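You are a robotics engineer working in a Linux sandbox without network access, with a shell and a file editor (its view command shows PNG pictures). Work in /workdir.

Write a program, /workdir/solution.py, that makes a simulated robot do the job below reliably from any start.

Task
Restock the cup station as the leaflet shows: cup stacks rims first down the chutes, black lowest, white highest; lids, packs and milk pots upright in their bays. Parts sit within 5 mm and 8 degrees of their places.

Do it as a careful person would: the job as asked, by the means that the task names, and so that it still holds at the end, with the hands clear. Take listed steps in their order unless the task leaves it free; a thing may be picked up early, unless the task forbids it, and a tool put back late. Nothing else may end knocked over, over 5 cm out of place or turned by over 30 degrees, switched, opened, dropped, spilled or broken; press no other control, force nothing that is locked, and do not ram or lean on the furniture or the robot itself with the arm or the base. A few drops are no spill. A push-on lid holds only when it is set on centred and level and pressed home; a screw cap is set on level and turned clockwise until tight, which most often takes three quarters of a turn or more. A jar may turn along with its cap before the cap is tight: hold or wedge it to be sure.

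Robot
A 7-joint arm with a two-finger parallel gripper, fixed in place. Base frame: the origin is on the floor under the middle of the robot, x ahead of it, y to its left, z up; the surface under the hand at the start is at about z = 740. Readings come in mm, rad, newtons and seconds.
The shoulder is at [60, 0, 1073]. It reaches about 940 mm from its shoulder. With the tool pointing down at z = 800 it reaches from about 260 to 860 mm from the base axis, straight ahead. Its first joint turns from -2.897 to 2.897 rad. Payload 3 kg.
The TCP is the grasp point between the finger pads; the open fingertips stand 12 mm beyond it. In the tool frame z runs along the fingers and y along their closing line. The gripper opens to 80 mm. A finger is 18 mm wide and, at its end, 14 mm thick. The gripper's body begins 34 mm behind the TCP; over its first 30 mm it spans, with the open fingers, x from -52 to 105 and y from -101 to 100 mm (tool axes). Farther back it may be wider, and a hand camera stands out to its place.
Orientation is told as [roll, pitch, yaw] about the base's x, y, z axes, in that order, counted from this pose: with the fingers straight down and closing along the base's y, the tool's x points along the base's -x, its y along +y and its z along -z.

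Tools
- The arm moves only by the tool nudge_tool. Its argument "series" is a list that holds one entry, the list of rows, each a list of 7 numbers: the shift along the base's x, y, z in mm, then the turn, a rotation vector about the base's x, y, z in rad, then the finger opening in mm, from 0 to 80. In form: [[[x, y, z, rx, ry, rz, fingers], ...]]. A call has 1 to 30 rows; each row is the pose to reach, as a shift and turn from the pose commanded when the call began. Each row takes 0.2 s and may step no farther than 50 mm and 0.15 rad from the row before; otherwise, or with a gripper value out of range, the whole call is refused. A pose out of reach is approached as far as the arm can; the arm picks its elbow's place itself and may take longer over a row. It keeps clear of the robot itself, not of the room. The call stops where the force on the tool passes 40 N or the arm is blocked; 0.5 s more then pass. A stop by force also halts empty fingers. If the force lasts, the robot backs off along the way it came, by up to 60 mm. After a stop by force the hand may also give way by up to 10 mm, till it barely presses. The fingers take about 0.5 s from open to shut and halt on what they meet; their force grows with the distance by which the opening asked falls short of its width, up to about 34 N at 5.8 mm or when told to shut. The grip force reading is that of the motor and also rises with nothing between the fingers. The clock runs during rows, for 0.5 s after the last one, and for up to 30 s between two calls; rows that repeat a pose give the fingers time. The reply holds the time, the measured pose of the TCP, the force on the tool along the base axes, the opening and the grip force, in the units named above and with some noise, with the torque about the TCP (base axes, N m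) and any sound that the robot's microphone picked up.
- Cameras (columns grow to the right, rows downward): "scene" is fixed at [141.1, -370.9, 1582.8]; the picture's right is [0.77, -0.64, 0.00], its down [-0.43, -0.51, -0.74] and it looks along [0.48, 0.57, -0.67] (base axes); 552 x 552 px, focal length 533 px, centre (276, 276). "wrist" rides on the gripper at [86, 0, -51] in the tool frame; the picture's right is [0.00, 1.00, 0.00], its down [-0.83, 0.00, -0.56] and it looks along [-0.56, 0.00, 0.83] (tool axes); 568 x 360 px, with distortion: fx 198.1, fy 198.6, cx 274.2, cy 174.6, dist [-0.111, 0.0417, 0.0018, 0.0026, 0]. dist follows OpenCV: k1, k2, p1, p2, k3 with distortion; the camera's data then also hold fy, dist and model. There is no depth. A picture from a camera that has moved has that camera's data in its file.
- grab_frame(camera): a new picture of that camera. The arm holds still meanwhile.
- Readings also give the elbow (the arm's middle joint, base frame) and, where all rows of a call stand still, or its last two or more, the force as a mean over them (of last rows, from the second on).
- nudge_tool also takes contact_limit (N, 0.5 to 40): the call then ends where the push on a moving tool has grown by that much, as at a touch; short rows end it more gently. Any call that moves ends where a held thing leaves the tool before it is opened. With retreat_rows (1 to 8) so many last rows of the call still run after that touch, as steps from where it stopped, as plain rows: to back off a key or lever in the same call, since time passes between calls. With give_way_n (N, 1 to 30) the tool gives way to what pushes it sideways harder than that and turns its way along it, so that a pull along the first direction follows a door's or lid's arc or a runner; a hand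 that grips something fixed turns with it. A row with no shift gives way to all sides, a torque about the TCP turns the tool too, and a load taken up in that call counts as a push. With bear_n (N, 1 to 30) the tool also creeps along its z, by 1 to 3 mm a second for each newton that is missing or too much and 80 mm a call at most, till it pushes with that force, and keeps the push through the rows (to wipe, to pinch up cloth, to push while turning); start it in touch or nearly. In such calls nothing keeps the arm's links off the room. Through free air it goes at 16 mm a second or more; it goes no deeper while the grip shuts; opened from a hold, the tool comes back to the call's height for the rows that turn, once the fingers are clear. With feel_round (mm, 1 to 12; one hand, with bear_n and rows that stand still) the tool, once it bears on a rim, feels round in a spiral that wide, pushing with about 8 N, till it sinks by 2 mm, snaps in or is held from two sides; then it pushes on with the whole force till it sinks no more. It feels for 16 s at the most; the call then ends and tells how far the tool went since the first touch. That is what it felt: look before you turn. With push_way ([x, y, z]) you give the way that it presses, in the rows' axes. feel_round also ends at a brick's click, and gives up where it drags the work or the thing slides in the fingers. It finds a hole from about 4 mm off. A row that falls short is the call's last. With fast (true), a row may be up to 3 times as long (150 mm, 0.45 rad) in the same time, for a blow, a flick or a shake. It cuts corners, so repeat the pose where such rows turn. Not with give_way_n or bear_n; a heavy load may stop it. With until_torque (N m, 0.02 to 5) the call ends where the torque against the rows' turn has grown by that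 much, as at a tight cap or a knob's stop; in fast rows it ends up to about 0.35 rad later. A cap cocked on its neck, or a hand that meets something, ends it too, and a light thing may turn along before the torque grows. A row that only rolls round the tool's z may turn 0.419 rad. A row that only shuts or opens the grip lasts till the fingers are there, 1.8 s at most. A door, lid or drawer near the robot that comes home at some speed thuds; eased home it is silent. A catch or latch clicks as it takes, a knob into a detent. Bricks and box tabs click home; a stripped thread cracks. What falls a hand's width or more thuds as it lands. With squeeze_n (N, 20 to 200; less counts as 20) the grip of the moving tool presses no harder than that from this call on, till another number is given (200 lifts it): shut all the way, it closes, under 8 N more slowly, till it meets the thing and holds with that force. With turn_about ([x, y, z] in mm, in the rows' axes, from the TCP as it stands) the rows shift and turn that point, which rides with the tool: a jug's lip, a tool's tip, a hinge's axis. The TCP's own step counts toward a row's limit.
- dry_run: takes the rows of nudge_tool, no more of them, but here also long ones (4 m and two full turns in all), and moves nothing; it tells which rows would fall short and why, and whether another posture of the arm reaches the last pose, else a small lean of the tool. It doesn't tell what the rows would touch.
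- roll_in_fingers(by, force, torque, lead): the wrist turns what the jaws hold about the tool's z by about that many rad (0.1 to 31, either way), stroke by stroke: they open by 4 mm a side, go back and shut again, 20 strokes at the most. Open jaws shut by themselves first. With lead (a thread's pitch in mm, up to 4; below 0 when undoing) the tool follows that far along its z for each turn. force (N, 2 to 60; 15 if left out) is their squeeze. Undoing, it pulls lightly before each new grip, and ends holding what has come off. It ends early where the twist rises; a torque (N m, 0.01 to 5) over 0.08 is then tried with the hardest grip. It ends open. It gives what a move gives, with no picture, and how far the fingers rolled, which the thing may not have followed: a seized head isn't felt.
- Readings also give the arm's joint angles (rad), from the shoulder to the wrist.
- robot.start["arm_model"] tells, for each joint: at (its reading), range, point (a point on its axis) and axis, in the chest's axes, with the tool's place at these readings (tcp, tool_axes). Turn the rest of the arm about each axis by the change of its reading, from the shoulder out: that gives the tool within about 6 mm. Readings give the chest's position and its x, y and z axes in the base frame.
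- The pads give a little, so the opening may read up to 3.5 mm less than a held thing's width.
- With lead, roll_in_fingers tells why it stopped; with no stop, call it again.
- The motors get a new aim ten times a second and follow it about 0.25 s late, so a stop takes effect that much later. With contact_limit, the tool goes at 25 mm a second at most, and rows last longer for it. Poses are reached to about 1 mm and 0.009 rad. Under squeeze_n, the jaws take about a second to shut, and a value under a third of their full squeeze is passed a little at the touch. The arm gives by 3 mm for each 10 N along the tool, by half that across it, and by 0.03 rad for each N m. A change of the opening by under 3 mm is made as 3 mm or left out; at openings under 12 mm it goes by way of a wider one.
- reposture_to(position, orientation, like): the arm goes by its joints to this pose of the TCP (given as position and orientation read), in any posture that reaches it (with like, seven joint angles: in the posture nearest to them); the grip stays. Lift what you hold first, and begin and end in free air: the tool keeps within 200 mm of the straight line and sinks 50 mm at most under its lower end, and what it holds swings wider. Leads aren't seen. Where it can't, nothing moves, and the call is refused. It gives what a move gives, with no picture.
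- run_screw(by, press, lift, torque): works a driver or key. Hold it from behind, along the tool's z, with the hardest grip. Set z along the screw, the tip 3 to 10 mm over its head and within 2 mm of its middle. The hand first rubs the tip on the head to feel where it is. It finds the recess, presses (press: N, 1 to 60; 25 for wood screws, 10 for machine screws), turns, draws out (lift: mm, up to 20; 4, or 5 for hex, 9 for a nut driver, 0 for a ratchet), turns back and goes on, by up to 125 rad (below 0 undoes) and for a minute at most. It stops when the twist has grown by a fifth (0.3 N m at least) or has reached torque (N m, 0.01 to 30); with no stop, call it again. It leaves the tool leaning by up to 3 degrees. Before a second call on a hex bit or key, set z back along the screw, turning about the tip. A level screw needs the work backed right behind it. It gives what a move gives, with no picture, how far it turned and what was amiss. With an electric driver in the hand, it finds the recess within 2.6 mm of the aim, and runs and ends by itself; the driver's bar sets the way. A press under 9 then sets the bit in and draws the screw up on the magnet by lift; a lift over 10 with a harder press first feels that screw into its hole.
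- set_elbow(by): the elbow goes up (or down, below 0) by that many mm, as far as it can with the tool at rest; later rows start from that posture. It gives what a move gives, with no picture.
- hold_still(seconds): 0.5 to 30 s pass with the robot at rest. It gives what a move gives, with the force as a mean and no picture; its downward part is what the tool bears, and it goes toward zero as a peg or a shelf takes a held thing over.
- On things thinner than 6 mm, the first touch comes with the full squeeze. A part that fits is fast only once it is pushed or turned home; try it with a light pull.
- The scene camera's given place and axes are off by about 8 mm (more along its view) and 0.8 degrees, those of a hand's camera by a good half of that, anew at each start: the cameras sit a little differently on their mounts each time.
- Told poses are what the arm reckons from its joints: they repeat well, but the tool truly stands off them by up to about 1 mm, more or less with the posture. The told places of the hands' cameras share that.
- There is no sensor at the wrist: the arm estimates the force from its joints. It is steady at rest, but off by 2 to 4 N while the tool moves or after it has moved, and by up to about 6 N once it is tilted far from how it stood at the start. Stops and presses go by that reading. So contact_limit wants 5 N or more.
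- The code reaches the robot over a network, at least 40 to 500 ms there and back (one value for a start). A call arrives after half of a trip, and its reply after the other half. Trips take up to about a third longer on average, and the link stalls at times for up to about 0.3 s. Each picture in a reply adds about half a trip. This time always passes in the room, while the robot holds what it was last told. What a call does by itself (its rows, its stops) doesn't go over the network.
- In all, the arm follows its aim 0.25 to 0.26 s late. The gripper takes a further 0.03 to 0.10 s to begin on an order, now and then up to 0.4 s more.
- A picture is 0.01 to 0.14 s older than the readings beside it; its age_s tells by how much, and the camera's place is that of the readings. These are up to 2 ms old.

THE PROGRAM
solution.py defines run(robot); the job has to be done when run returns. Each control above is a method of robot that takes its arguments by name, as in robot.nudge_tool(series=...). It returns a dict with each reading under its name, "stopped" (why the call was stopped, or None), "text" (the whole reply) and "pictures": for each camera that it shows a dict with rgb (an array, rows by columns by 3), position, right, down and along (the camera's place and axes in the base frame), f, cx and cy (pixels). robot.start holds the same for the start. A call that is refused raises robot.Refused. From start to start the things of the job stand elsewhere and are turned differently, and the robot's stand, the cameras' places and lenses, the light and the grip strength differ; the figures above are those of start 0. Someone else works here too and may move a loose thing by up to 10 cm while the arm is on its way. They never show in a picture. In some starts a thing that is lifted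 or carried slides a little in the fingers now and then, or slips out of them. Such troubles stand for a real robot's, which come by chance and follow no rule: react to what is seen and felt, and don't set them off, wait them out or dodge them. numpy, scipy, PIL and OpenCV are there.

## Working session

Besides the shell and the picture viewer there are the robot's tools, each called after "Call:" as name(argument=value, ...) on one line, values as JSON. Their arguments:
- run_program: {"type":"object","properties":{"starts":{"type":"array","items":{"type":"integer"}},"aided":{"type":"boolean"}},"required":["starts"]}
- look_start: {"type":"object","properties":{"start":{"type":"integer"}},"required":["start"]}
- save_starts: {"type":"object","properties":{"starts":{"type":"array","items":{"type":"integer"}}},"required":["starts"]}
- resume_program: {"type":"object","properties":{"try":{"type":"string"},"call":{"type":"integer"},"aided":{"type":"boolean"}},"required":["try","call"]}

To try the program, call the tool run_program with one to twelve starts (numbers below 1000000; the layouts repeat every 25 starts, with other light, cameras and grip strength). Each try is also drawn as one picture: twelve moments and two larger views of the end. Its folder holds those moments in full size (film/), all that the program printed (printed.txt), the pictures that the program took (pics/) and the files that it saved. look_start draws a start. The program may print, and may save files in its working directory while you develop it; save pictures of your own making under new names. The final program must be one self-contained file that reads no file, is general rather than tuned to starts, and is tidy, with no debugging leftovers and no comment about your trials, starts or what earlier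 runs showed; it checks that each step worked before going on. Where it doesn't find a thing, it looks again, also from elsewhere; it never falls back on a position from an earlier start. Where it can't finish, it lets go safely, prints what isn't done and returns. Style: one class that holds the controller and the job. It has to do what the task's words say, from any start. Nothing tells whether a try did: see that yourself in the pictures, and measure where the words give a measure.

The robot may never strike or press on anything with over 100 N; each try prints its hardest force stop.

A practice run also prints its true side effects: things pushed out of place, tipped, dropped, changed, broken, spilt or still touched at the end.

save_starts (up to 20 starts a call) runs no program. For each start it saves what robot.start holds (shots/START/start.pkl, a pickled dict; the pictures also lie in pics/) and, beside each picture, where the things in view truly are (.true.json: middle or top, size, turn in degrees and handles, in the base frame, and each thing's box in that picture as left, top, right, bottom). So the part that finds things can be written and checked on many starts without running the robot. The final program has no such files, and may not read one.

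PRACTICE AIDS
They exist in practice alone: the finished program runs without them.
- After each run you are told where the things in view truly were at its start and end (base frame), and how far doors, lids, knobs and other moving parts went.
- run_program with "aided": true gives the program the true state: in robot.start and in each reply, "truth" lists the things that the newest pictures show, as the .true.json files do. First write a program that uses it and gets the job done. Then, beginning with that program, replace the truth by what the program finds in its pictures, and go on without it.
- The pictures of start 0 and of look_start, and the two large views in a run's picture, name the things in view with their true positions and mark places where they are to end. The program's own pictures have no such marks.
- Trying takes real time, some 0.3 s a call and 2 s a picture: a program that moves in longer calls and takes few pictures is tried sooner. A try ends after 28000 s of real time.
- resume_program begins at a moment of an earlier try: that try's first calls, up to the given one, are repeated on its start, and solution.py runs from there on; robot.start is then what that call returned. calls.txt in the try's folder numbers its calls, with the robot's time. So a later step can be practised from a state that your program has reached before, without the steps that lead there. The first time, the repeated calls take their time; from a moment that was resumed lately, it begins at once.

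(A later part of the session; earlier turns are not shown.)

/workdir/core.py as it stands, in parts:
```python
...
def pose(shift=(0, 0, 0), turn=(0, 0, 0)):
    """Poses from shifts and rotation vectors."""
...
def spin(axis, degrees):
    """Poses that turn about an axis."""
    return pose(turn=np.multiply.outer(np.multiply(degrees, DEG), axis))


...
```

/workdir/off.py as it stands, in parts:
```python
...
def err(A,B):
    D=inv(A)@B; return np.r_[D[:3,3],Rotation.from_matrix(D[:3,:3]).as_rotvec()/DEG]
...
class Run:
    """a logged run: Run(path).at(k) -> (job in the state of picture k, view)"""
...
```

Call:
run_program(starts=[100,101,102,103,104,105,106,107,108,109,110,111], aided=false)

```text
start 100: the program ran to its end; ended at 1392 s after 796 calls; force stops 0; side effects: none; picture: runs/021_start100/film.png
truly, at the start (base frame, mm): cup station middle [562.0, 295.0, 837.0], turned -90.0 degrees; black espresso cup stack middle [595.0, 575.0, 808.0], turned -99.0 degrees; brown espresso cup stack middle [680.0, 666.0, 808.0], turned -77.0 degrees; white espresso cup stack middle [415.0, 667.0, 808.0], turned 77.0 degrees; black espresso cup stack middle [717.0, 583.0, 808.0], turned 82.0 degrees; brown espresso cup stack middle [393.0, 444.0, 808.0], turned -60.0 degrees; white espresso cup stack middle [593.0, 699.0, 808.0], turned -90.0 degrees; black espresso lid stack middle [573.0, -76.0, 763.0], turned -31.0 degrees; white espresso lid stack middle [472.0, 15.0, 763.0], turned -101.0 degrees; black espresso lid stack middle [375.0, 83.0, 763.0], turned -112.0 degrees; stirrer pack middle [656.0, 6.0, 789.0], turned -145.0 degrees; stirrer pack middle [559.0, 15.0, 789.0], turned -136.0 degrees; sugar pack middle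 [788.0, -10.0, 789.0], turned -32.0 degrees; sugar pack middle [720.0, -90.0, 789.0], turned -39.0 degrees; coffee pack middle [715.0, -198.0, 789.0], turned -161.0 degrees; coffee pack middle [730.0, 170.0, 790.0], turned 42.0 degrees
truly, at the end (base frame, mm): cup station middle [562.0, 295.0, 837.0], turned -90.0 degrees; black espresso cup stack middle [505.0, 120.0, 820.0], turned 137.0 degrees; brown espresso cup stack middle [552.0, 121.0, 868.0], turned 92.0 degrees; white espresso cup stack middle [599.0, 469.0, 915.0], turned 98.0 degrees; black espresso cup stack middle [504.0, 470.0, 820.0], turned -115.0 degrees; brown espresso cup stack middle [551.0, 468.0, 868.0], turned 165.0 degrees; white espresso cup stack middle [599.0, 120.0, 915.0], turned 43.0 degrees; black espresso lid stack middle [541.0, 367.0, 771.0], turned 11.0 degrees; white espresso lid stack middle [541.0, 295.0, 771.0], turned 151.0 degrees; black espresso lid stack middle [541.0, 224.0, 771.0], turned -89.0 degrees; stirrer pack middle [599.0, 348.0, 841.0], turned -90.0 degrees; stirrer pack middle [599.0, 383.0, 841.0], turned -90.0 degrees; sugar pack middle [600.0, 278.0, 841.0], turned -90.0 degrees; sugar pack middle [600.0, 312.0, 841.0], turned -90.0 degrees; coffee pack middle [600.0, 208.0, 841.0], turned -90.0 degrees; coffee pack middle [600.0, 244.0, 841.0], turned 90.0 degrees
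[60] the stirrer pack slipped out of the fingers; [87] the coffee pack slipped out of the fingers; [105] the coffee pack met something on its way down; [180] the station is restocked; filled 19 1209 1391.5

start 101: the program ran to its end; ended at 1353 s after 982 calls; force stops 0; side effects: none; picture: runs/021_start101/film.png
truly, at the start (base frame, mm): cup station middle [531.0, 269.0, 837.0], turned -91.0 degrees; black espresso cup stack middle [521.0, 533.0, 808.0], turned -104.0 degrees; brown espresso cup stack middle [647.0, 612.0, 808.0], turned 133.0 degrees; white espresso cup stack middle [331.0, 647.0, 808.0], turned -102.0 degrees; black espresso cup stack middle [494.0, 707.0, 808.0], turned 44.0 degrees; brown espresso cup stack middle [396.0, 543.0, 808.0], turned -105.0 degrees; white espresso cup stack middle [541.0, 618.0, 808.0], turned -88.0 degrees; black espresso lid stack middle [363.0, -140.0, 763.0], turned -98.0 degrees; white espresso lid stack middle [380.0, -22.0, 763.0], turned -91.0 degrees; black espresso lid stack middle [299.0, -53.0, 763.0], turned -94.0 degrees; stirrer pack middle [540.0, -25.0, 789.0], turned -104.0 degrees; stirrer pack middle [558.0, -110.0, 789.0], turned 20.0 degrees; sugar pack middle [458.0, -81.0, 789.0], turned 55.0 degrees; sugar pack middle [456.0, -7.0, 789.0], turned -18.0 degrees; coffee pack middle [411.0, -248.0, 789.0], turned -51.0 degrees; coffee pack middle [531.0, -219.0, 789.0], turned -55.0 degrees
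truly, at the end (base frame, mm): cup station middle [531.0, 269.0, 837.0], turned -91.0 degrees; black espresso cup stack middle [470.0, 96.0, 820.0], turned 163.0 degrees; brown espresso cup stack middle [518.0, 96.0, 868.0], turned -135.0 degrees; white espresso cup stack middle [571.0, 442.0, 915.0], turned -83.0 degrees; black espresso cup stack middle [476.0, 445.0, 820.0], turned -116.0 degrees; brown espresso cup stack middle [524.0, 442.0, 868.0], turned 136.0 degrees; white espresso cup stack middle [565.0, 93.0, 915.0], turned -63.0 degrees; black espresso lid stack middle [510.0, 340.0, 771.0], turned 154.0 degrees; white espresso lid stack middle [509.0, 269.0, 771.0], turned 155.0 degrees; black espresso lid stack middle [510.0, 202.0, 771.0], turned 5.0 degrees; stirrer pack middle [571.0, 353.0, 841.0], turned -91.0 degrees; stirrer pack middle [569.0, 319.0, 841.0], turned 89.0 degrees; sugar pack middle [569.0, 285.0, 841.0], turned 89.0 degrees; sugar pack middle [568.0, 250.0, 841.0], turned 90.0 degrees; coffee pack middle [568.0, 217.0, 841.0], turned 90.0 degrees; coffee pack middle [568.0, 181.0, 841.0], turned 88.0 degrees
[38] the white cup stack is not seen where it was; [126] the arm refuses a move: it found no way there; nothing moved; [127] the station is not quite where it was; [131] the station is not quite where it was; [136] the station is not quite where it was; [140] the station is not quite where it was; [144] the station is not quite where it was; [148] the station is not quite where it was; [152] the station is not quite where it was; [156] the station is not quite where it was; [160] the station is not quite where it was; [165] the black lid stack met something on its way down; [167] the black lid stack met something on its way down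; [168] the black lid stack has slid in the fingers; [168] the arm refuses a move: it found no way there; nothing moved; [168] the arm does not take the planned posture; [227] the station is restocked; filled 19 1395 1353.1

start 102: the program ran to its end; ended at 1101 s after 759 calls; force stops 0; side effects: none; picture: runs/021_start102/film.png
truly, at the start (base frame, mm): cup station middle [506.0, -186.0, 837.0], turned -136.0 degrees; black espresso cup stack middle [726.0, 42.0, 808.0], turned -138.0 degrees; brown espresso cup stack middle [851.0, 53.0, 808.0], turned 21.0 degrees; white espresso cup stack middle [680.0, 188.0, 808.0], turned 122.0 degrees; black espresso cup stack middle [768.0, -78.0, 808.0], turned 135.0 degrees; brown espresso cup stack middle [540.0, 113.0, 808.0], turned -71.0 degrees; white espresso cup stack middle [759.0, 117.0, 808.0], turned -138.0 degrees; black espresso lid stack middle [119.0, -427.0, 763.0], turned 20.0 degrees; white espresso lid stack middle [136.0, -297.0, 763.0], turned -34.0 degrees; black espresso lid stack middle [245.0, -189.0, 763.0], turned 12.0 degrees; stirrer pack middle [399.0, -51.0, 789.0], turned -140.0 degrees; stirrer pack middle [166.0, -564.0, 789.0], turned -173.0 degrees; sugar pack middle [351.0, -491.0, 789.0], turned 126.0 degrees; sugar pack middle [191.0, -363.0, 789.0], turned -111.0 degrees; coffee pack middle [468.0, -514.0, 789.0], turned -120.0 degrees; coffee pack middle [439.0, -591.0, 789.0], turned 78.0 degrees
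truly, at the end (base frame, mm): cup station middle [506.0, -186.0, 837.0], turned -136.0 degrees; black espresso cup stack middle [342.0, -266.0, 821.0], turned 83.0 degrees; brown espresso cup stack middle [375.0, -300.0, 868.0], turned -133.0 degrees; white espresso cup stack middle [406.0, -335.0, 915.0], turned 52.0 degrees; black espresso cup stack middle [591.0, -24.0, 820.0], turned 37.0 degrees; brown espresso cup stack middle [626.0, -56.0, 868.0], turned -163.0 degrees; white espresso cup stack middle [659.0, -90.0, 915.0], turned -111.0 degrees; black espresso lid stack middle [544.0, -122.0, 771.0], turned 40.0 degrees; white espresso lid stack middle [490.0, -170.0, 771.0], turned -170.0 degrees; black espresso lid stack middle [441.0, -220.0, 771.0], turned -70.0 degrees; stirrer pack middle [570.0, -178.0, 841.0], turned -136.0 degrees; stirrer pack middle [594.0, -154.0, 841.0], turned -136.0 degrees; sugar pack middle [545.0, -201.0, 841.0], turned -136.0 degrees; sugar pack middle [520.0, -225.0, 841.0], turned -136.0 degrees; coffee pack middle [495.0, -249.0, 841.0], turned -136.0 degrees; coffee pack middle [470.0, -273.0, 841.0], turned -136.0 degrees
[109] the white lid stack is not seen where it was; [132] the milk pot is not in the fingers; [157] there is no way to bring a milk pot to its place; [160] there is no way to bring a milk pot to its place; [163] there is no way to bring a milk pot to its place; [169] there is no way to bring a milk pot to its place; [172] there is no way to bring a milk pot to its place; [175] there is no way to bring a milk pot to its place; [178] not done: milk pot; filled 18 1145 1100.5

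start 103: the program ran to its end; ended at 1570 s after 897 calls; force stops 0; side effects: none; picture: runs/021_start103/film.png
truly, at the start (base frame, mm): cup station middle [538.0, 243.0, 837.0], turned -88.0 degrees; black espresso cup stack middle [527.0, 521.0, 808.0], turned -93.0 degrees; brown espresso cup stack middle [632.0, 655.0, 808.0], turned -170.0 degrees; white espresso cup stack middle [436.0, 666.0, 808.0], turned -60.0 degrees; black espresso cup stack middle [722.0, 534.0, 808.0], turned -144.0 degrees; brown espresso cup stack middle [442.0, 519.0, 808.0], turned -91.0 degrees; white espresso cup stack middle [624.0, 567.0, 808.0], turned -70.0 degrees; black espresso lid stack middle [364.0, -163.0, 763.0], turned 48.0 degrees; white espresso lid stack middle [454.0, -43.0, 763.0], turned -96.0 degrees; black espresso lid stack middle [359.0, 52.0, 763.0], turned 174.0 degrees; stirrer pack middle [636.0, -86.0, 789.0], turned -144.0 degrees; stirrer pack middle [478.0, -127.0, 789.0], turned -54.0 degrees; sugar pack middle [542.0, -243.0, 789.0], turned -85.0 degrees; sugar pack middle [558.0, -112.0, 789.0], turned 71.0 degrees; coffee pack middle [552.0, -52.0, 789.0], turned 92.0 degrees; milk pot middle [366.0, 329.0, 753.0], turned -133.0 degrees
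truly, at the end (base frame, mm): cup station middle [538.0, 243.0, 837.0], turned -88.0 degrees; black espresso cup stack middle [475.0, 415.0, 820.0], turned 117.0 degrees; brown espresso cup stack middle [533.0, 68.0, 868.0], turned 21.0 degrees; white espresso cup stack middle [570.0, 418.0, 915.0], turned -44.0 degrees; black espresso cup stack middle [486.0, 65.0, 820.0], turned 100.0 degrees; brown espresso cup stack middle [522.0, 415.0, 868.0], turned 166.0 degrees; white espresso cup stack middle [581.0, 70.0, 915.0], turned 143.0 degrees; black espresso lid stack middle [515.0, 314.0, 771.0], turned -70.0 degrees; white espresso lid stack middle [516.0, 243.0, 771.0], turned 158.0 degrees; black espresso lid stack middle [519.0, 172.0, 771.0], turned 164.0 degrees; stirrer pack middle [573.0, 331.0, 841.0], turned -88.0 degrees; stirrer pack middle [575.0, 296.0, 841.0], turned -89.0 degrees; sugar pack middle [576.0, 227.0, 841.0], turned -88.0 degrees; sugar pack middle [575.0, 262.0, 841.0], turned 91.0 degrees; coffee pack middle [577.0, 193.0, 841.0], turned 92.0 degrees; coffee pack middle [578.0, 158.0, 841.0], turned -89.0 degrees
[40] the arm refuses a move: it found no way there; nothing moved; [41] the black cup stack has slid in the fingers; [41] the arm refuses a move: it found no way there; nothing moved; [69] the stirrer pack slipped out of the fingers; [116] the coffee pack slipped out of the fingers; [150] the milk pot is not seen where it was; [206] the station is restocked; filled 19 1453 1569.1

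start 104: the program ran to its end; ended at 3347 s after 1882 calls; force stops 0; side effects: none; picture: runs/021_start104/film.png
truly, at the start (base frame, mm): cup station middle [588.0, 260.0, 837.0], turned -90.0 degrees; black espresso cup stack middle [607.0, 525.0, 808.0], turned -68.0 degrees; brown espresso cup stack middle [666.0, 678.0, 808.0], turned -91.0 degrees; white espresso cup stack middle [461.0, 633.0, 808.0], turned 158.0 degrees; black espresso cup stack middle [693.0, 554.0, 808.0], turned 172.0 degrees; brown espresso cup stack middle [517.0, 532.0, 808.0], turned -83.0 degrees; white espresso cup stack middle [565.0, 627.0, 808.0], turned -119.0 degrees; black espresso lid stack middle [497.0, -143.0, 763.0], turned 104.0 degrees; white espresso lid stack middle [407.0, 136.0, 763.0], turned -80.0 degrees; black espresso lid stack middle [414.0, 35.0, 763.0], turned -123.0 degrees; stirrer pack middle [435.0, 311.0, 789.0], turned 108.0 degrees; stirrer pack middle [752.0, -122.0, 789.0], turned -25.0 degrees; sugar pack middle [736.0, 73.0, 789.0], turned 173.0 degrees; sugar pack middle [604.0, -148.0, 789.0], turned 55.0 degrees; coffee pack middle [653.0, -50.0, 789.0], turned 63.0 degrees; coffee pack middle [722.0, 13.0, 789.0], turned -71.0 degrees
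truly, at the end (base frame, mm): cup station middle [587.0, 260.0, 837.0], turned -90.0 degrees; black espresso cup stack middle [529.0, 433.0, 820.0], turned 137.0 degrees; brown espresso cup stack middle [577.0, 86.0, 868.0], turned 43.0 degrees; white espresso cup stack middle [625.0, 433.0, 915.0], turned -178.0 degrees; black espresso cup stack middle [529.0, 84.0, 820.0], turned 16.0 degrees; brown espresso cup stack middle [577.0, 432.0, 868.0], turned 164.0 degrees; white espresso cup stack middle [624.0, 89.0, 915.0], turned -82.0 degrees; black espresso lid stack middle [566.0, 189.0, 771.0], turned 164.0 degrees; white espresso lid stack middle [479.0, -169.0, 763.0], turned -85.0 degrees; black espresso lid stack middle [414.0, 35.0, 763.0], turned -123.0 degrees; stirrer pack middle [554.0, 275.0, 782.0], turned -90.0 degrees; stirrer pack middle [625.0, 346.0, 841.0], turned -90.0 degrees; sugar pack middle [626.0, 242.0, 841.0], turned -90.0 degrees; sugar pack middle [625.0, 277.0, 841.0], turned 90.0 degrees; coffee pack middle [626.0, 173.0, 841.0], turned -90.0 degrees; coffee pack middle [626.0, 207.0, 841.0], turned -90.0 degrees
[78] the stirrer pack slipped out of the fingers; [119] there is no way to bring a stirrer pack to its place; [153] there is no way to bring a stirrer pack to its place; [171] the fingers did not come down on the stirrer pack; [189] the fingers did not come down on the stirrer pack; [223] there is no way to bring a stirrer pack to its place; [282] there is no way to bring a black lid stack to its place; [292] there is no way to bring a black lid stack to its place; [302] there is no way to bring a black lid stack to its place; [326] the white lid stack met something on its way down; [328] the white lid stack met something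 on its way down; [330] the white lid stack met something on its way down; [332] the white lid stack met something on its way down; [334] the white lid stack met something on its way down; [335] the white lid stack has slid in the fingers; [346] the white lid stack met something on its way down; [347] the white lid stack has slid in the fingers; [358] the white lid stack met something on its way down; [360] the white lid stack met something on its way down; [362] the white lid stack met something on its way down; [373] the white lid stack met something on its way down; [374] the white lid stack has slid in the fingers; [410] there is no way to bring a stirrer pack to its place; [426] there is no way to bring a stirrer pack to its place; [442] there is no way to bring a stirrer pack to its place; [452] there is no way to bring a black lid stack to its place; [462] there is no way to bring a black lid stack to its place; [472] there is no way to bring a black lid stack to its place; [488] the white lid stack met something on its way down; [489] the white lid stack has slid in the fingers; [491] the white lid stack met something on its way down; [493] the white lid stack met something on its way down; [495] the white lid stack met something on its way down; [497] the white lid stack met something on its way down; [508] the white lid stack met something on its way down; [509] the white lid stack has slid in the fingers; [520] the white lid stack met something on its way down; [522] the white lid stack met something on its way down; [524] the white lid stack met something on its way down; [526] the white lid stack met something on its way down; [528] the white lid stack met something on its way down; [533] not done: stirrer pack, black lid stack, white lid stack; filled 16 2800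 3346.7

start 105: the program ran to its end; ended at 1053 s after 794 calls; force stops 0; side effects: none; picture: runs/021_start105/film.png
truly, at the start (base frame, mm): cup station middle [574.0, -208.0, 837.0], turned -138.0 degrees; black espresso cup stack middle [752.0, -15.0, 808.0], turned -137.0 degrees; brown espresso cup stack middle [831.0, 134.0, 808.0], turned -71.0 degrees; white espresso cup stack middle [722.0, 160.0, 808.0], turned 66.0 degrees; black espresso cup stack middle [859.0, -71.0, 808.0], turned -167.0 degrees; brown espresso cup stack middle [682.0, 70.0, 808.0], turned -121.0 degrees; white espresso cup stack middle [826.0, 18.0, 808.0], turned -135.0 degrees; black espresso lid stack middle [290.0, -537.0, 763.0], turned 67.0 degrees; white espresso lid stack middle [320.0, -389.0, 763.0], turned -149.0 degrees; black espresso lid stack middle [222.0, -290.0, 763.0], turned -144.0 degrees; stirrer pack middle [427.0, -425.0, 789.0], turned 111.0 degrees; stirrer pack middle [472.0, -502.0, 789.0], turned -82.0 degrees; sugar pack middle [127.0, -468.0, 789.0], turned 72.0 degrees; sugar pack middle [315.0, -189.0, 789.0], turned -34.0 degrees; coffee pack middle [204.0, -581.0, 789.0], turned 1.0 degrees; coffee pack middle [149.0, -344.0, 789.0], turned -7.0 degrees
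truly, at the end (base frame, mm): cup station middle [574.0, -208.0, 837.0], turned -138.0 degrees; black espresso cup stack middle [666.0, -47.0, 820.0], turned 114.0 degrees; brown espresso cup stack middle [437.0, -318.0, 868.0], turned -33.0 degrees; white espresso cup stack middle [471.0, -351.0, 915.0], turned 17.0 degrees; black espresso cup stack middle [407.0, -282.0, 820.0], turned 49.0 degrees; brown espresso cup stack middle [696.0, -84.0, 868.0], turned 148.0 degrees; white espresso cup stack middle [728.0, -119.0, 915.0], turned -109.0 degrees; black espresso lid stack middle [613.0, -145.0, 771.0], turned 121.0 degrees; white espresso lid stack middle [559.0, -191.0, 771.0], turned 80.0 degrees; black espresso lid stack middle [509.0, -240.0, 771.0], turned -31.0 degrees; stirrer pack middle [638.0, -201.0, 841.0], turned 42.0 degrees; stirrer pack middle [664.0, -177.0, 841.0], turned -138.0 degrees; sugar pack middle [613.0, -225.0, 841.0], turned 42.0 degrees; sugar pack middle [587.0, -247.0, 841.0], turned 42.0 degrees; coffee pack middle [561.0, -271.0, 841.0], turned 42.0 degrees; coffee pack middle [537.0, -294.0, 841.0], turned 42.0 degrees
[62] the stirrer pack has slid in the fingers; [121] the fingers met something on the way to the black lid stack; [182] the station is restocked; filled 19 1118 1052.6

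start 106: the program ran to its end; ended at 1454 s after 908 calls; force stops 1, the hardest at 40 N; side effects: none; picture: runs/021_start106/film.png
truly, at the start (base frame, mm): cup station middle [441.0, 371.0, 837.0], turned -45.0 degrees; black espresso cup stack middle [344.0, 645.0, 808.0], turned -28.0 degrees; brown espresso cup stack middle [265.0, 699.0, 808.0], turned -61.0 degrees; white espresso cup stack middle [95.0, 610.0, 808.0], turned -60.0 degrees; black espresso cup stack middle [428.0, 802.0, 808.0], turned 21.0 degrees; brown espresso cup stack middle [260.0, 575.0, 808.0], turned 122.0 degrees; white espresso cup stack middle [180.0, 665.0, 808.0], turned -55.0 degrees; black espresso lid stack middle [643.0, 127.0, 763.0], turned -40.0 degrees; white espresso lid stack middle [601.0, -33.0, 763.0], turned -89.0 degrees; black espresso lid stack middle [526.0, 46.0, 763.0], turned -51.0 degrees; stirrer pack middle [734.0, -21.0, 789.0], turned 128.0 degrees; stirrer pack middle [799.0, 173.0, 789.0], turned 143.0 degrees; sugar pack middle [811.0, 377.0, 789.0], turned 141.0 degrees; sugar pack middle [860.0, 332.0, 789.0], turned -6.0 degrees; coffee pack middle [703.0, 321.0, 789.0], turned -176.0 degrees; coffee pack middle [544.0, 486.0, 789.0], turned 53.0 degrees
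truly, at the end (base frame, mm): cup station middle [441.0, 371.0, 837.0], turned -45.0 degrees; black espresso cup stack middle [278.0, 453.0, 820.0], turned -70.0 degrees; brown espresso cup stack middle [556.0, 241.0, 868.0], turned -178.0 degrees; white espresso cup stack middle [344.0, 521.0, 915.0], turned -151.0 degrees; black espresso cup stack middle [524.0, 207.0, 821.0], turned -131.0 degrees; brown espresso cup stack middle [313.0, 485.0, 868.0], turned 61.0 degrees; white espresso cup stack middle [591.0, 274.0, 916.0], turned -136.0 degrees; black espresso lid stack middle [478.0, 306.0, 771.0], turned -85.0 degrees; white espresso lid stack middle [422.0, 355.0, 771.0], turned -43.0 degrees; black espresso lid stack middle [377.0, 407.0, 771.0], turned -18.0 degrees; stirrer pack middle [407.0, 458.0, 841.0], turned 135.0 degrees; stirrer pack middle [431.0, 435.0, 841.0], turned 135.0 degrees; sugar pack middle [480.0, 387.0, 841.0], turned 135.0 degrees; sugar pack middle [457.0, 410.0, 841.0], turned 135.0 degrees; coffee pack middle [505.0, 361.0, 841.0], turned 135.0 degrees; coffee pack middle [529.0, 337.0, 841.0], turned -45.0 degrees
[45] the fingers met something on the way to the brown cup stack; [68] the stirrer pack met something on its way down; [107] the sugar pack has slid in the fingers; [135] the sugar pack met something on its way down; [137] the sugar pack met something on its way down; [139] the sugar pack met something on its way down; [141] the sugar pack met something on its way down; [206] the station is restocked; filled 19 1293 1452.9

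start 107: the program ran to its end; ended at 1241 s after 837 calls; force stops 0; side effects: none; picture: runs/021_start107/film.png
truly, at the start (base frame, mm): cup station middle [350.0, -474.0, 837.0], turned 180.0 degrees; black espresso cup stack middle [606.0, -528.0, 808.0], turned -178.0 degrees; brown espresso cup stack middle [777.0, -574.0, 808.0], turned -103.0 degrees; white espresso cup stack middle [723.0, -382.0, 808.0], turned 98.0 degrees; black espresso cup stack middle [633.0, -611.0, 808.0], turned 32.0 degrees; brown espresso cup stack middle [635.0, -404.0, 808.0], turned -154.0 degrees; white espresso cup stack middle [721.0, -464.0, 808.0], turned -175.0 degrees; black espresso lid stack middle [-55.0, -379.0, 763.0], turned 143.0 degrees; white espresso lid stack middle [75.0, -383.0, 763.0], turned 166.0 degrees; black espresso lid stack middle [82.0, -289.0, 763.0], turned 170.0 degrees; stirrer pack middle [175.0, -618.0, 789.0], turned 80.0 degrees; stirrer pack middle [-32.0, -702.0, 789.0], turned 134.0 degrees; sugar pack middle [10.0, -528.0, 789.0], turned 164.0 degrees; sugar pack middle [75.0, -502.0, 789.0], turned 178.0 degrees; coffee pack middle [77.0, -652.0, 789.0], turned -99.0 degrees; coffee pack middle [-39.0, -460.0, 789.0], turned -67.0 degrees
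truly, at the end (base frame, mm): cup station middle [351.0, -471.0, 837.0], turned 179.0 degrees; black espresso cup stack middle [177.0, -411.0, 820.0], turned 74.0 degrees; brown espresso cup stack middle [174.0, -459.0, 868.0], turned 46.0 degrees; white espresso cup stack middle [522.0, -510.0, 915.0], turned 133.0 degrees; black espresso cup stack middle [526.0, -415.0, 820.0], turned -155.0 degrees; brown espresso cup stack middle [525.0, -462.0, 868.0], turned -106.0 degrees; white espresso cup stack middle [177.0, -506.0, 915.0], turned 25.0 degrees; black espresso lid stack middle [421.0, -451.0, 771.0], turned 35.0 degrees; white espresso lid stack middle [350.0, -449.0, 771.0], turned 63.0 degrees; black espresso lid stack middle [280.0, -450.0, 771.0], turned 26.0 degrees; stirrer pack middle [402.0, -510.0, 841.0], turned 0.0 degrees; stirrer pack middle [436.0, -509.0, 841.0], turned 180.0 degrees; sugar pack middle [333.0, -509.0, 841.0], turned 179.0 degrees; sugar pack middle [367.0, -508.0, 841.0], turned 179.0 degrees; coffee pack middle [299.0, -507.0, 841.0], turned 180.0 degrees; coffee pack middle [263.0, -508.0, 841.0], turned 180.0 degrees
[65] the stirrer pack slipped out of the fingers; [126] the sugar pack met something on its way down; [128] the sugar pack met something on its way down; [137] the sugar pack met something on its way down; [197] the station is restocked; filled 19 1246 1241.1

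start 108: the program ran to its end; ended at 184 s after 96 calls; force stops 0; side effects: none; picture: runs/021_start108/film.png
truly, at the start (base frame, mm): cup station middle [512.0, 300.0, 837.0], turned -45.0 degrees; brown espresso cup stack middle [242.0, 678.0, 808.0], turned 130.0 degrees; white espresso cup stack middle [198.0, 498.0, 808.0], turned -47.0 degrees; black espresso cup stack middle [418.0, 740.0, 808.0], turned -147.0 degrees; brown espresso cup stack middle [227.0, 334.0, 808.0], turned 137.0 degrees; white espresso cup stack middle [305.0, 513.0, 808.0], turned -17.0 degrees; black espresso lid stack middle [733.0, -43.0, 763.0], turned 111.0 degrees; white espresso lid stack middle [507.0, 35.0, 763.0], turned -41.0 degrees; black espresso lid stack middle [642.0, 36.0, 763.0], turned -43.0 degrees; stirrer pack middle [779.0, 255.0, 790.0], turned -34.0 degrees; stirrer pack middle [753.0, 161.0, 789.0], turned 76.0 degrees; sugar pack middle [813.0, -112.0, 789.0], turned 87.0 degrees; sugar pack middle [887.0, 288.0, 789.0], turned -102.0 degrees; coffee pack middle [447.0, 119.0, 789.0], turned 53.0 degrees; coffee pack middle [798.0, 27.0, 789.0], turned 126.0 degrees; milk pot middle [300.0, 283.0, 753.0], turned 149.0 degrees
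truly, at the end (base frame, mm): cup station middle [512.0, 300.0, 837.0], turned -45.0 degrees; brown espresso cup stack middle [242.0, 678.0, 808.0], turned 130.0 degrees; white espresso cup stack middle [198.0, 498.0, 808.0], turned -47.0 degrees; black espresso cup stack middle [418.0, 740.0, 808.0], turned -147.0 degrees; brown espresso cup stack middle [227.0, 334.0, 808.0], turned 137.0 degrees; white espresso cup stack middle [305.0, 513.0, 808.0], turned -17.0 degrees; black espresso lid stack middle [733.0, -43.0, 763.0], turned 111.0 degrees; white espresso lid stack middle [507.0, 35.0, 763.0], turned -41.0 degrees; black espresso lid stack middle [642.0, 36.0, 763.0], turned -43.0 degrees; stirrer pack middle [779.0, 255.0, 790.0], turned -34.0 degrees; stirrer pack middle [753.0, 161.0, 789.0], turned 76.0 degrees; sugar pack middle [813.0, -112.0, 789.0], turned 87.0 degrees; sugar pack middle [887.0, 288.0, 789.0], turned -102.0 degrees; coffee pack middle [447.0, 119.0, 789.0], turned 53.0 degrees; coffee pack middle [798.0, 27.0, 789.0], turned 126.0 degrees; milk pot middle [300.0, 283.0, 753.0], turned 149.0 degrees
[45] the station is not found; [45] not done: black cup stack, brown cup stack, white cup stack, black cup; filled 0 156 184.0

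start 109: the program ran to its end; ended at 1257 s after 866 calls; force stops 0; side effects: none; picture: runs/021_start109/film.png
truly, at the start (base frame, mm): cup station middle [474.0, 150.0, 837.0], turned -90.0 degrees; black espresso cup stack middle [554.0, 420.0, 808.0], turned -118.0 degrees; brown espresso cup stack middle [567.0, 521.0, 808.0], turned -82.0 degrees; white espresso cup stack middle [293.0, 424.0, 808.0], turned -95.0 degrees; black espresso cup stack middle [686.0, 458.0, 808.0], turned 35.0 degrees; brown espresso cup stack middle [429.0, 438.0, 808.0], turned -92.0 degrees; white espresso cup stack middle [474.0, 557.0, 808.0], turned -95.0 degrees; black espresso lid stack middle [346.0, -241.0, 763.0], turned 174.0 degrees; white espresso lid stack middle [478.0, -145.0, 763.0], turned -62.0 degrees; black espresso lid stack middle [319.0, -132.0, 763.0], turned -113.0 degrees; stirrer pack middle [732.0, -225.0, 789.0], turned 77.0 degrees; stirrer pack middle [274.0, -254.0, 789.0], turned -90.0 degrees; sugar pack middle [556.0, -230.0, 789.0], turned -13.0 degrees; sugar pack middle [626.0, 6.0, 789.0], turned -77.0 degrees; coffee pack middle [663.0, -173.0, 789.0], turned 50.0 degrees; coffee pack middle [623.0, -359.0, 789.0], turned 150.0 degrees
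truly, at the end (base frame, mm): cup station middle [473.0, 149.0, 837.0], turned -90.0 degrees; black espresso cup stack middle [416.0, 324.0, 820.0], turned -137.0 degrees; brown espresso cup stack middle [462.0, -27.0, 868.0], turned -82.0 degrees; white espresso cup stack middle [511.0, 320.0, 915.0], turned 98.0 degrees; black espresso cup stack middle [415.0, -24.0, 821.0], turned -107.0 degrees; brown espresso cup stack middle [464.0, 321.0, 868.0], turned 177.0 degrees; white espresso cup stack middle [510.0, -23.0, 915.0], turned 136.0 degrees; black espresso lid stack middle [453.0, 221.0, 771.0], turned -145.0 degrees; white espresso lid stack middle [450.0, 149.0, 771.0], turned -130.0 degrees; black espresso lid stack middle [452.0, 78.0, 771.0], turned 91.0 degrees; stirrer pack middle [511.0, 236.0, 841.0], turned 90.0 degrees; stirrer pack middle [511.0, 200.0, 841.0], turned -90.0 degrees; sugar pack middle [510.0, 132.0, 841.0], turned -90.0 degrees; sugar pack middle [511.0, 165.0, 841.0], turned -90.0 degrees; coffee pack middle [509.0, 97.0, 841.0], turned 90.0 degrees; coffee pack middle [512.0, 62.0, 841.0], turned -90.0 degrees
[107] the sugar pack slipped out of the fingers; [113] the sugar pack slipped out of the fingers; [188] the station is restocked; filled 19 1272 1256.3

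start 110: the program ran to its end; ended at 1212 s after 890 calls; force stops 1, the hardest at 40 N; side effects: none; picture: runs/021_start110/film.png
truly, at the start (base frame, mm): cup station middle [568.0, 192.0, 837.0], turned -89.0 degrees; black espresso cup stack middle [618.0, 473.0, 808.0], turned -86.0 degrees; brown espresso cup stack middle [775.0, 563.0, 808.0], turned 176.0 degrees; white espresso cup stack middle [457.0, 564.0, 808.0], turned -57.0 degrees; black espresso cup stack middle [734.0, 472.0, 808.0], turned 57.0 degrees; brown espresso cup stack middle [536.0, 455.0, 808.0], turned -77.0 degrees; white espresso cup stack middle [567.0, 576.0, 808.0], turned -96.0 degrees; black espresso lid stack middle [570.0, -270.0, 763.0], turned 153.0 degrees; white espresso lid stack middle [355.0, -197.0, 763.0], turned 95.0 degrees; black espresso lid stack middle [389.0, -49.0, 763.0], turned -103.0 degrees; stirrer pack middle [735.0, -49.0, 789.0], turned -79.0 degrees; stirrer pack middle [724.0, 32.0, 789.0], turned -83.0 degrees; sugar pack middle [750.0, -247.0, 789.0], turned -87.0 degrees; sugar pack middle [802.0, -116.0, 789.0], turned 28.0 degrees; coffee pack middle [501.0, -69.0, 789.0], turned 171.0 degrees; coffee pack middle [613.0, -108.0, 789.0], turned 63.0 degrees
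truly, at the end (base frame, mm): cup station middle [567.0, 192.0, 837.0], turned -89.0 degrees; black espresso cup stack middle [507.0, 367.0, 820.0], turned 165.0 degrees; brown espresso cup stack middle [559.0, 16.0, 868.0], turned -15.0 degrees; white espresso cup stack middle [602.0, 363.0, 915.0], turned -43.0 degrees; black espresso cup stack middle [511.0, 19.0, 820.0], turned -81.0 degrees; brown espresso cup stack middle [554.0, 362.0, 868.0], turned -165.0 degrees; white espresso cup stack middle [606.0, 21.0, 915.0], turned 138.0 degrees; black espresso lid stack middle [545.0, 262.0, 771.0], turned -152.0 degrees; white espresso lid stack middle [546.0, 192.0, 771.0], turned -25.0 degrees; black espresso lid stack middle [548.0, 120.0, 771.0], turned -97.0 degrees; stirrer pack middle [603.0, 244.0, 841.0], turned -90.0 degrees; stirrer pack middle [604.0, 278.0, 841.0], turned -89.0 degrees; sugar pack middle [605.0, 209.0, 841.0], turned -90.0 degrees; sugar pack middle [605.0, 175.0, 841.0], turned 90.0 degrees; coffee pack middle [605.0, 140.0, 841.0], turned 91.0 degrees; coffee pack middle [605.0, 106.0, 841.0], turned -89.0 degrees
[58] the station does not slide all the way; [128] the sugar pack met something on its way down; [152] the white lid stack is not seen where it was; [199] the station is restocked; filled 19 1211 1212.0

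start 111: the program ran to its end; ended at 1206 s after 772 calls; force stops 0; side effects: none; picture: runs/021_start111/film.png
truly, at the start (base frame, mm): cup station middle [506.0, 369.0, 837.0], turned -44.0 degrees; black espresso cup stack middle [342.0, 577.0, 808.0], turned -38.0 degrees; brown espresso cup stack middle [353.0, 788.0, 808.0], turned 138.0 degrees; white espresso cup stack middle [161.0, 526.0, 808.0], turned -36.0 degrees; black espresso cup stack middle [394.0, 671.0, 808.0], turned -71.0 degrees; brown espresso cup stack middle [257.0, 496.0, 808.0], turned -33.0 degrees; white espresso cup stack middle [205.0, 629.0, 808.0], turned -58.0 degrees; black espresso lid stack middle [829.0, 74.0, 763.0], turned 120.0 degrees; white espresso lid stack middle [540.0, 88.0, 763.0], turned 36.0 degrees; black espresso lid stack middle [617.0, -15.0, 763.0], turned -127.0 degrees; stirrer pack middle [900.0, 302.0, 789.0], turned -28.0 degrees; stirrer pack middle [776.0, 165.0, 789.0], turned -55.0 degrees; sugar pack middle [782.0, -14.0, 789.0], turned -5.0 degrees; coffee pack middle [737.0, 97.0, 789.0], turned 8.0 degrees; coffee pack middle [680.0, 48.0, 789.0], turned -45.0 degrees; milk pot middle [69.0, 563.0, 753.0], turned -70.0 degrees
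truly, at the end (base frame, mm): cup station middle [506.0, 369.0, 837.0], turned -44.0 degrees; black espresso cup stack middle [341.0, 447.0, 820.0], turned -90.0 degrees; brown espresso cup stack middle [624.0, 242.0, 868.0], turned -51.0 degrees; white espresso cup stack middle [659.0, 274.0, 915.0], turned 9.0 degrees; black espresso cup stack middle [593.0, 205.0, 820.0], turned -149.0 degrees; brown espresso cup stack middle [373.0, 482.0, 869.0], turned -105.0 degrees; white espresso cup stack middle [407.0, 515.0, 916.0], turned -61.0 degrees; black espresso lid stack middle [543.0, 305.0, 771.0], turned 105.0 degrees; white espresso lid stack middle [491.0, 354.0, 771.0], turned 48.0 degrees; black espresso lid stack middle [441.0, 404.0, 771.0], turned -99.0 degrees; stirrer pack middle [494.0, 433.0, 841.0], turned 136.0 degrees; stirrer pack middle [469.0, 455.0, 841.0], turned -44.0 degrees; sugar pack middle [544.0, 384.0, 841.0], turned -44.0 degrees; sugar pack middle [520.0, 409.0, 841.0], turned -44.0 degrees; coffee pack middle [595.0, 336.0, 841.0], turned -44.0 degrees; coffee pack middle [569.0, 360.0, 841.0], turned -44.0 degrees
[63] the stirrer pack met something on its way down; [100] the sugar pack slipped out of the fingers; [176] the station is restocked; filled 19 1206 1205.4
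```

```bash
cd /workdir; cat src/f_station.py; cat runs/021_start108/notes.txt | cut -c1-200 | head; python - <<'E'
from off import *
r=Run('021_start108')
T=pose((512,300,740))@spin(Z,-45)
for k,e in enumerate(r.log):
    if k==0 or not np.allclose(e['state']['station'],r.log[k-1]['state']['station']): print(k,e['tag'],err(T,e['state']['station']))
E
```

```text
    # ----- finding the station -----

    def guess_station(self, views):
        """The likeliest poses of the dark station on the light table, best first."""
        step = 8
        xs, ys = np.arange(-200, 1200, step), np.arange(-1100, 1100, step)
        both = (-185, -175, -165, 165, 175, 185)
        layers = ((0, 0.7, lattice(range(-220, 221, 10), (-135, -125), [0])),
                  (0, 0.3, lattice((-235, 235), range(-120, 0, 10), [0])),
                  (PLATE_TOP, 0.7, lattice(range(-95, 96, 10), (-95, -85, -75), [0])),
                  (PLATE_TOP, -0.4, lattice(range(-95, 96, 10), (-45, -25, -5), [0])),
                  (PLATE_TOP, -0.4, lattice((-135, -125, 125, 135), range(-95, 0, 10), [0])),
                  (70, -0.3, lattice(range(-95, 96, 10), (20, 35, 50), [0])),
                  (70, -0.4, lattice(both, range(-90, 100, 15), [0])),
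                  (150, -0.2, lattice(both, range(0, 100, 15), [0])))
        maps = {z: 0 for z, _, _ in layers}
        for view, z in product(views, maps):
            light = np.minimum(view.grey / np.percentile(view.grey, 90), 0.7) - 0.4
            light, valid = self.flatten(view, light, self.floor_grid(pose(Z * TABLE), xs, ys, z))
            maps[z] = maps[z] + blur(light * valid, 0.7) / len(views)
        found = []
        for yaw in range(0, 360, 4):
            score = 0
            for z, weight, points in layers:
                kernel = np.zeros((71, 71), np.float32)
                cells = (carry(spin(Z, yaw), points) / step).round().astype(int) + 35
                np.add.at(kernel, (cells[:, 1], cells[:, 0]), weight / len(points))
                score += cv2.filter2D(maps[z], -1, kernel, borderType=cv2.BORDER_CONSTANT)
            facing = (xs * np.sin(yaw * DEG) - ys[:, None] * np.cos(yaw * DEG)) < -200
            _, best, _, (column, row) = cv2.minMaxLoc(score * facing)
            found.append((best, pose((xs[column], ys[row], TABLE)) @ spin(Z, yaw)))
        return sorted(found, key=lambda entry: -entry[0])

    def station_edges(self, view, frame):
        """The edges of the milk plate and its wells, the foot and the towers that are in sight."""
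        eye = carry(inv(frame), [self.eye(view)[:3, 3]])[0]
        rims = np.vstack([edge(ring(WELL_RADIUS, 0, 48)[::-1] + well, 1) for well in WELLS])
        level = np.vstack([rims, edge(PLATE.corners[[1, 5, 7, 3]], 1)])
        facing = (np.cross(level[:, 3:6], Z) * unit(eye - level[:, :3])).sum(1)
        foot = silhouette(FOOT.corners, eye, -1, 8)
        edges = np.vstack([level[np.r_[facing[:len(rims)] > -0.1, facing[len(rims):] < 0]],
                           foot[~hidden(eye, foot[:, :3], [PLATE])]])
        edges = edges[~hidden(eye, edges[:, :3], TOWERS + [PACK_BAYS] + LID_BAYS)]
        for x, side in zip(TOWER_FACES, (-X, X, -X, X)):
            line = edge([(x, y, z) for y, z in TOWER_SIDE], -1, 6, closed=False)
            rim, toward = np.cross(X, line[:, 3:6]), eye - line[:, :3]
            line[:, 3:6] *= np.sign((np.cross(line[:, 3:6], toward) * (rim + side)).sum(1))[:, None]
            grazed = (toward @ side > 0) != ((toward * rim).sum(1) > 0)
            backed = hidden(eye, eye + 4 * (2.5 * (rim + side) - toward), TOWERS + [PACK_BAYS])
            edges = np.vstack([edges, line[grazed & ~backed]])
        return edges[self.in_sight(view, carry(frame, edges[:, :3]), self.part_solids())]

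    def seek_station(self, view, span, degrees):
        """The pose near the one believed at which the station's edges fit a picture best."""
        shifts = np.arange(-span, span + 1, 2.5)
        turns = spin(Z, np.arange(-degrees, degrees + 0.1, 1.25))
        steps = (pose(lattice(shifts, shifts, [0]))[:, None] @ turns).reshape(-1, 4, 4)
        return self.seek([view], lambda *seen: self.station_edges(*seen)[::3], self.station,
                         self.station @ steps)

    def shift_station(self, frame):
        """Takes the station, with all that is in it, to stand level at a new pose."""
        self.station = pose((*frame[:2, 3], TABLE), Z * np.arctan2(frame[1, 0], frame[0, 0]))
        for slot in self.slots:
            if slot.part:
                slot.part.pose = self.station @ slot.seat

    def fit_station(self, views):
        """The station's pose as some pictures show it, and how well it fits."""
        def place(numbers):
            return self.station @ pose(numbers[:3], Z * numbers[3])

        numbers, quality = self.fit(views, self.station_edges, place, (2, 2, 1, 0.01))
        return place(numbers), quality

    def sight_station(self, view):
        """The station's pose by one picture, which has to bear out the one believed."""
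        frame, quality = self.fit_station([view])
        if quality < 0.25 or apart(frame, self.station) > 5:
            self.unsure = True
            raise Setback("the station is not quite where it was")
        return frame

    def locate_station(self):
        """Looks where the station stands now."""
        views = [view for shot in STATION_SHOTS[:3] for view in self.look_at(*shot)]
        for span in (15, 100) if views else []:
            before = self.station
            self.shift_station(self.seek_station(views[0], span, 7.5)[1])
            frame, quality = self.fit_station(views)
            self.shift_station(frame if quality > 0.3 else before)
            if quality > 0.3:
                self.unsure = False
                return
        raise Setback("the station cannot be made out")

    def calibrate(self, views):
        """Finds the station's pose and the error of the camera's mount together."""
        slack = np.array([4, 4, 4, 0.012, 0.012, 0.012, 10, 10, 0.05])
        marks = np.vstack([WELLS, lattice((-170, 170), [-60], [100])])
        start, mount = self.station, self.mount

        def place(numbers):
            self.mount = mount @ pose(numbers[:3], numbers[3:6])
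            self.station = start @ pose((*numbers[6:8], 0), Z * numbers[8])
            return self.station

        def misses(numbers):
            points = carry(place(numbers), marks)
            return np.concatenate([*((self.project(view, points) - seen).ravel()
                                     for view, seen in sightings), numbers / slack])

        rough = np.zeros(9)
        for span in (25, 10):
            sightings = [(view, self.project(view, carry(self.seek_station(view, span, 1.25)[1], marks)))
                         for view in views]
            rough = least_squares(misses, rough, loss="cauchy", f_scale=2, x_scale=slack).x
            place(rough)
        fine, quality = self.fit(views, self.station_edges, lambda numbers: place(rough + numbers), slack)
        place(rough + fine)
        return quality

    def find_shelf(self, views):
        """Places the shelf by its own and the leaflet's edges."""
        towers = moved(self.station, TOWERS)

        def model(view, frame):
            eye = carry(inv(frame), [self.eye(view)[:3, 3]])[0]
            board = silhouette(SHELF_BOARD.corners, eye, 0, 12)
            edges = np.vstack([board[~hidden(eye, board[:, :3], SHELF[1:2])], edge(LEAFLET, 1, 12)])
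            return edges[self.in_sight(view, carry(frame, edges[:, :3]), towers)]

        def place(numbers):
            return frame @ pose((*numbers[:2], 0), Z * numbers[2])

        frame = self.station @ pose(Y * 175)
        for xs, ys, yaws in (([0], range(-60, 91, 3), range(-12, 13)), (range(-120, 121, 3), [0], [0]),
                             (range(-4, 5, 2), range(-4, 5, 2), np.arange(-1, 1.1, 0.5))):
            steps = (pose(lattice(xs, ys, [0]))[:, None] @ spin(Z, yaws)).reshape(-1, 4, 4)
            frame = self.seek(views, model, frame, frame @ steps)[1]
        self.shelf = moved(place(self.fit(views, model, place, (3, 3, 0.02))[0]), SHELF + WALLS)

[0]   posture off [ 0.2  0.  -0.2  2.3  0.   0.9 -0.9] [ 0.   0.  -0.   2.3  0.   0.9 -0.9]
[6]   posture off [-0.1  0.   0.1  2.2  0.1  1.   1.3] [0.  0.  0.  2.2 0.1 1.  1.3]
[17]   posture off [ 0.4  0.1  0.1  2.2 -0.4  1.  -0.9] [ 0.5  0.1 -0.   2.3 -0.4  1.  -1. ]
[37]   posture off [ 0.9  0.   0.3  2.  -0.   1.3  0. ] [ 1.2  0.  -0.   2.   0.   1.3  0. ]
[45] SETBACK the station is not found
[45] SETBACK not done: black cup stack, brown cup stack, white cup stack, black cup stack, brown cup stack, white cup stack, stirrer pack, stirrer pack, coffee pack, coffee pack, sugar pack, sugar pac
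0 look_from look_at survey restock [248.9  -56.57   0.     0.     0.     5.  ]
15 look_from look_at survey restock [164.05 -28.28   0.     0.     0.   -19.  ]
30 look_from look_at survey restock [101.82 -67.88   0.     0.     0.    21.  ]
```

View /workdir/runs/021_start108/film.png

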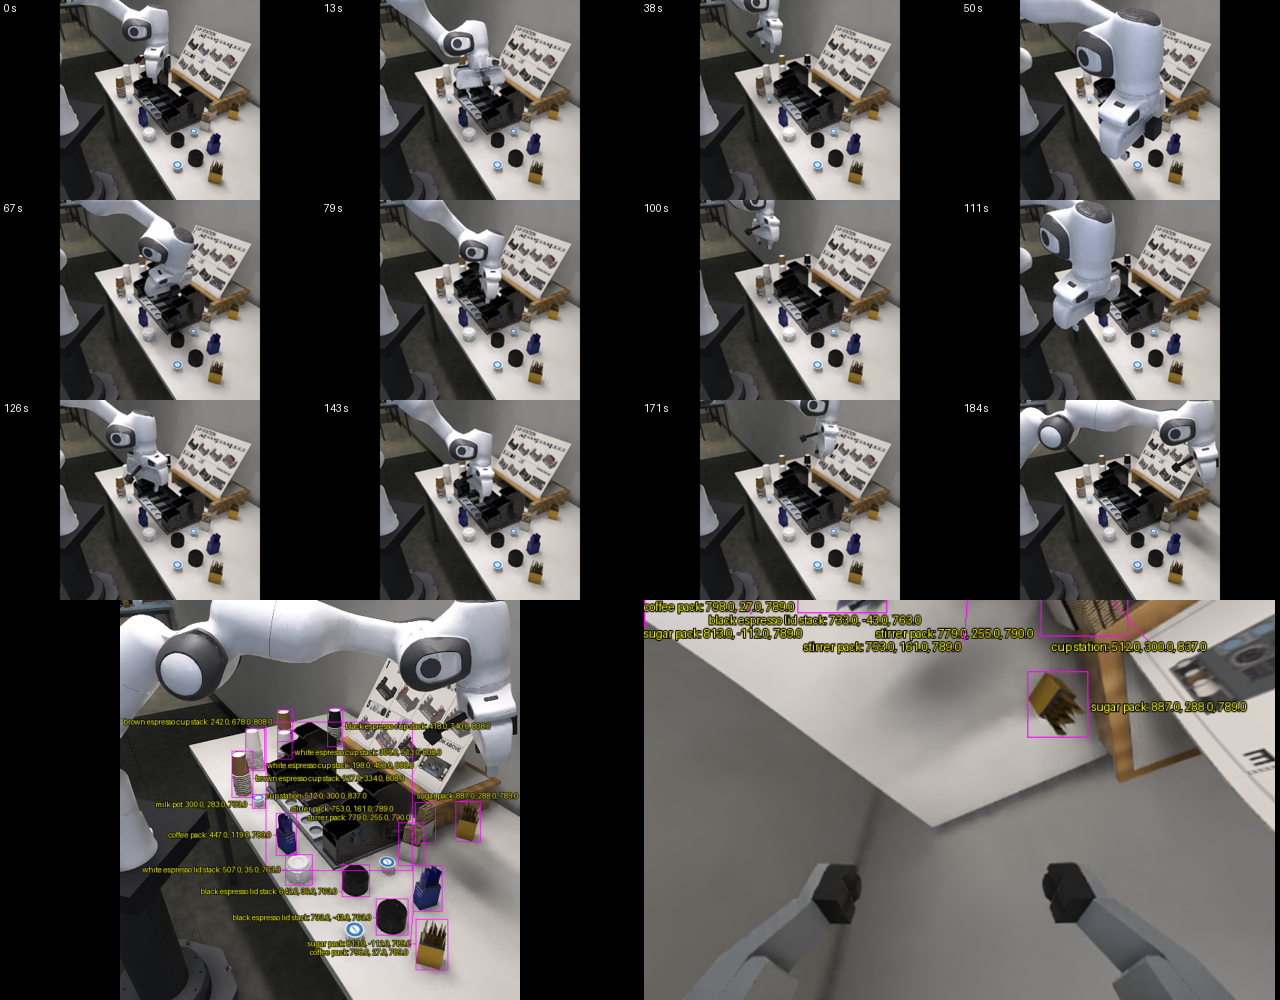

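```bash
cd /workdir; ls runs/021_start108 runs/021_start108/pics | head -20; ls shots | wc -l; ls shots | tr '\n' ' '
```

```text
runs/021_start108:
calls.txt
film
film.png
log.pkl
notes.txt
pics
printed.txt
solution.py

runs/021_start108/pics:
000_scene.json
000_scene.png
000_wrist.json
000_wrist.png
003_wrist.json
003_wrist.png
005_wrist.json
005_wrist.png
008_wrist.json
32
0 1 10 11 12 13 14 15 16 17 18 19 2 20 21 22 23 24 25 26 27 28 29 3 30 31 4 5 6 7 8 9 
```

Call:
save_starts(starts=[108,33,83,133,158,183,36,86,136,161,31,81,131,156,181,30,80,130,27,77])

```text
shots/108: start.pkl, pics/000_scene.true.json, pics/000_wrist.true.json
shots/33: start.pkl, pics/000_scene.true.json, pics/000_wrist.true.json
shots/83: start.pkl, pics/000_scene.true.json, pics/000_wrist.true.json
shots/133: start.pkl, pics/000_scene.true.json, pics/000_wrist.true.json
shots/158: start.pkl, pics/000_scene.true.json, pics/000_wrist.true.json
shots/183: start.pkl, pics/000_scene.true.json, pics/000_wrist.true.json
shots/36: start.pkl, pics/000_scene.true.json, pics/000_wrist.true.json
shots/86: start.pkl, pics/000_scene.true.json, pics/000_wrist.true.json
shots/136: start.pkl, pics/000_scene.true.json, pics/000_wrist.true.json
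shots/161: start.pkl, pics/000_scene.true.json, pics/000_wrist.true.json
shots/31: start.pkl, pics/000_scene.true.json, pics/000_wrist.true.json
shots/81: start.pkl, pics/000_scene.true.json, pics/000_wrist.true.json
shots/131: start.pkl, pics/000_scene.true.json, pics/000_wrist.true.json
shots/156: start.pkl, pics/000_scene.true.json, pics/000_wrist.true.json
shots/181: start.pkl, pics/000_scene.true.json, pics/000_wrist.true.json
shots/30: start.pkl, pics/000_scene.true.json, pics/000_wrist.true.json
shots/80: start.pkl, pics/000_scene.true.json, pics/000_wrist.true.json
shots/130: start.pkl, pics/000_scene.true.json, pics/000_wrist.true.json
shots/27: start.pkl, pics/000_scene.true.json, pics/000_wrist.true.json
shots/77: start.pkl, pics/000_scene.true.json, pics/000_wrist.true.json
```

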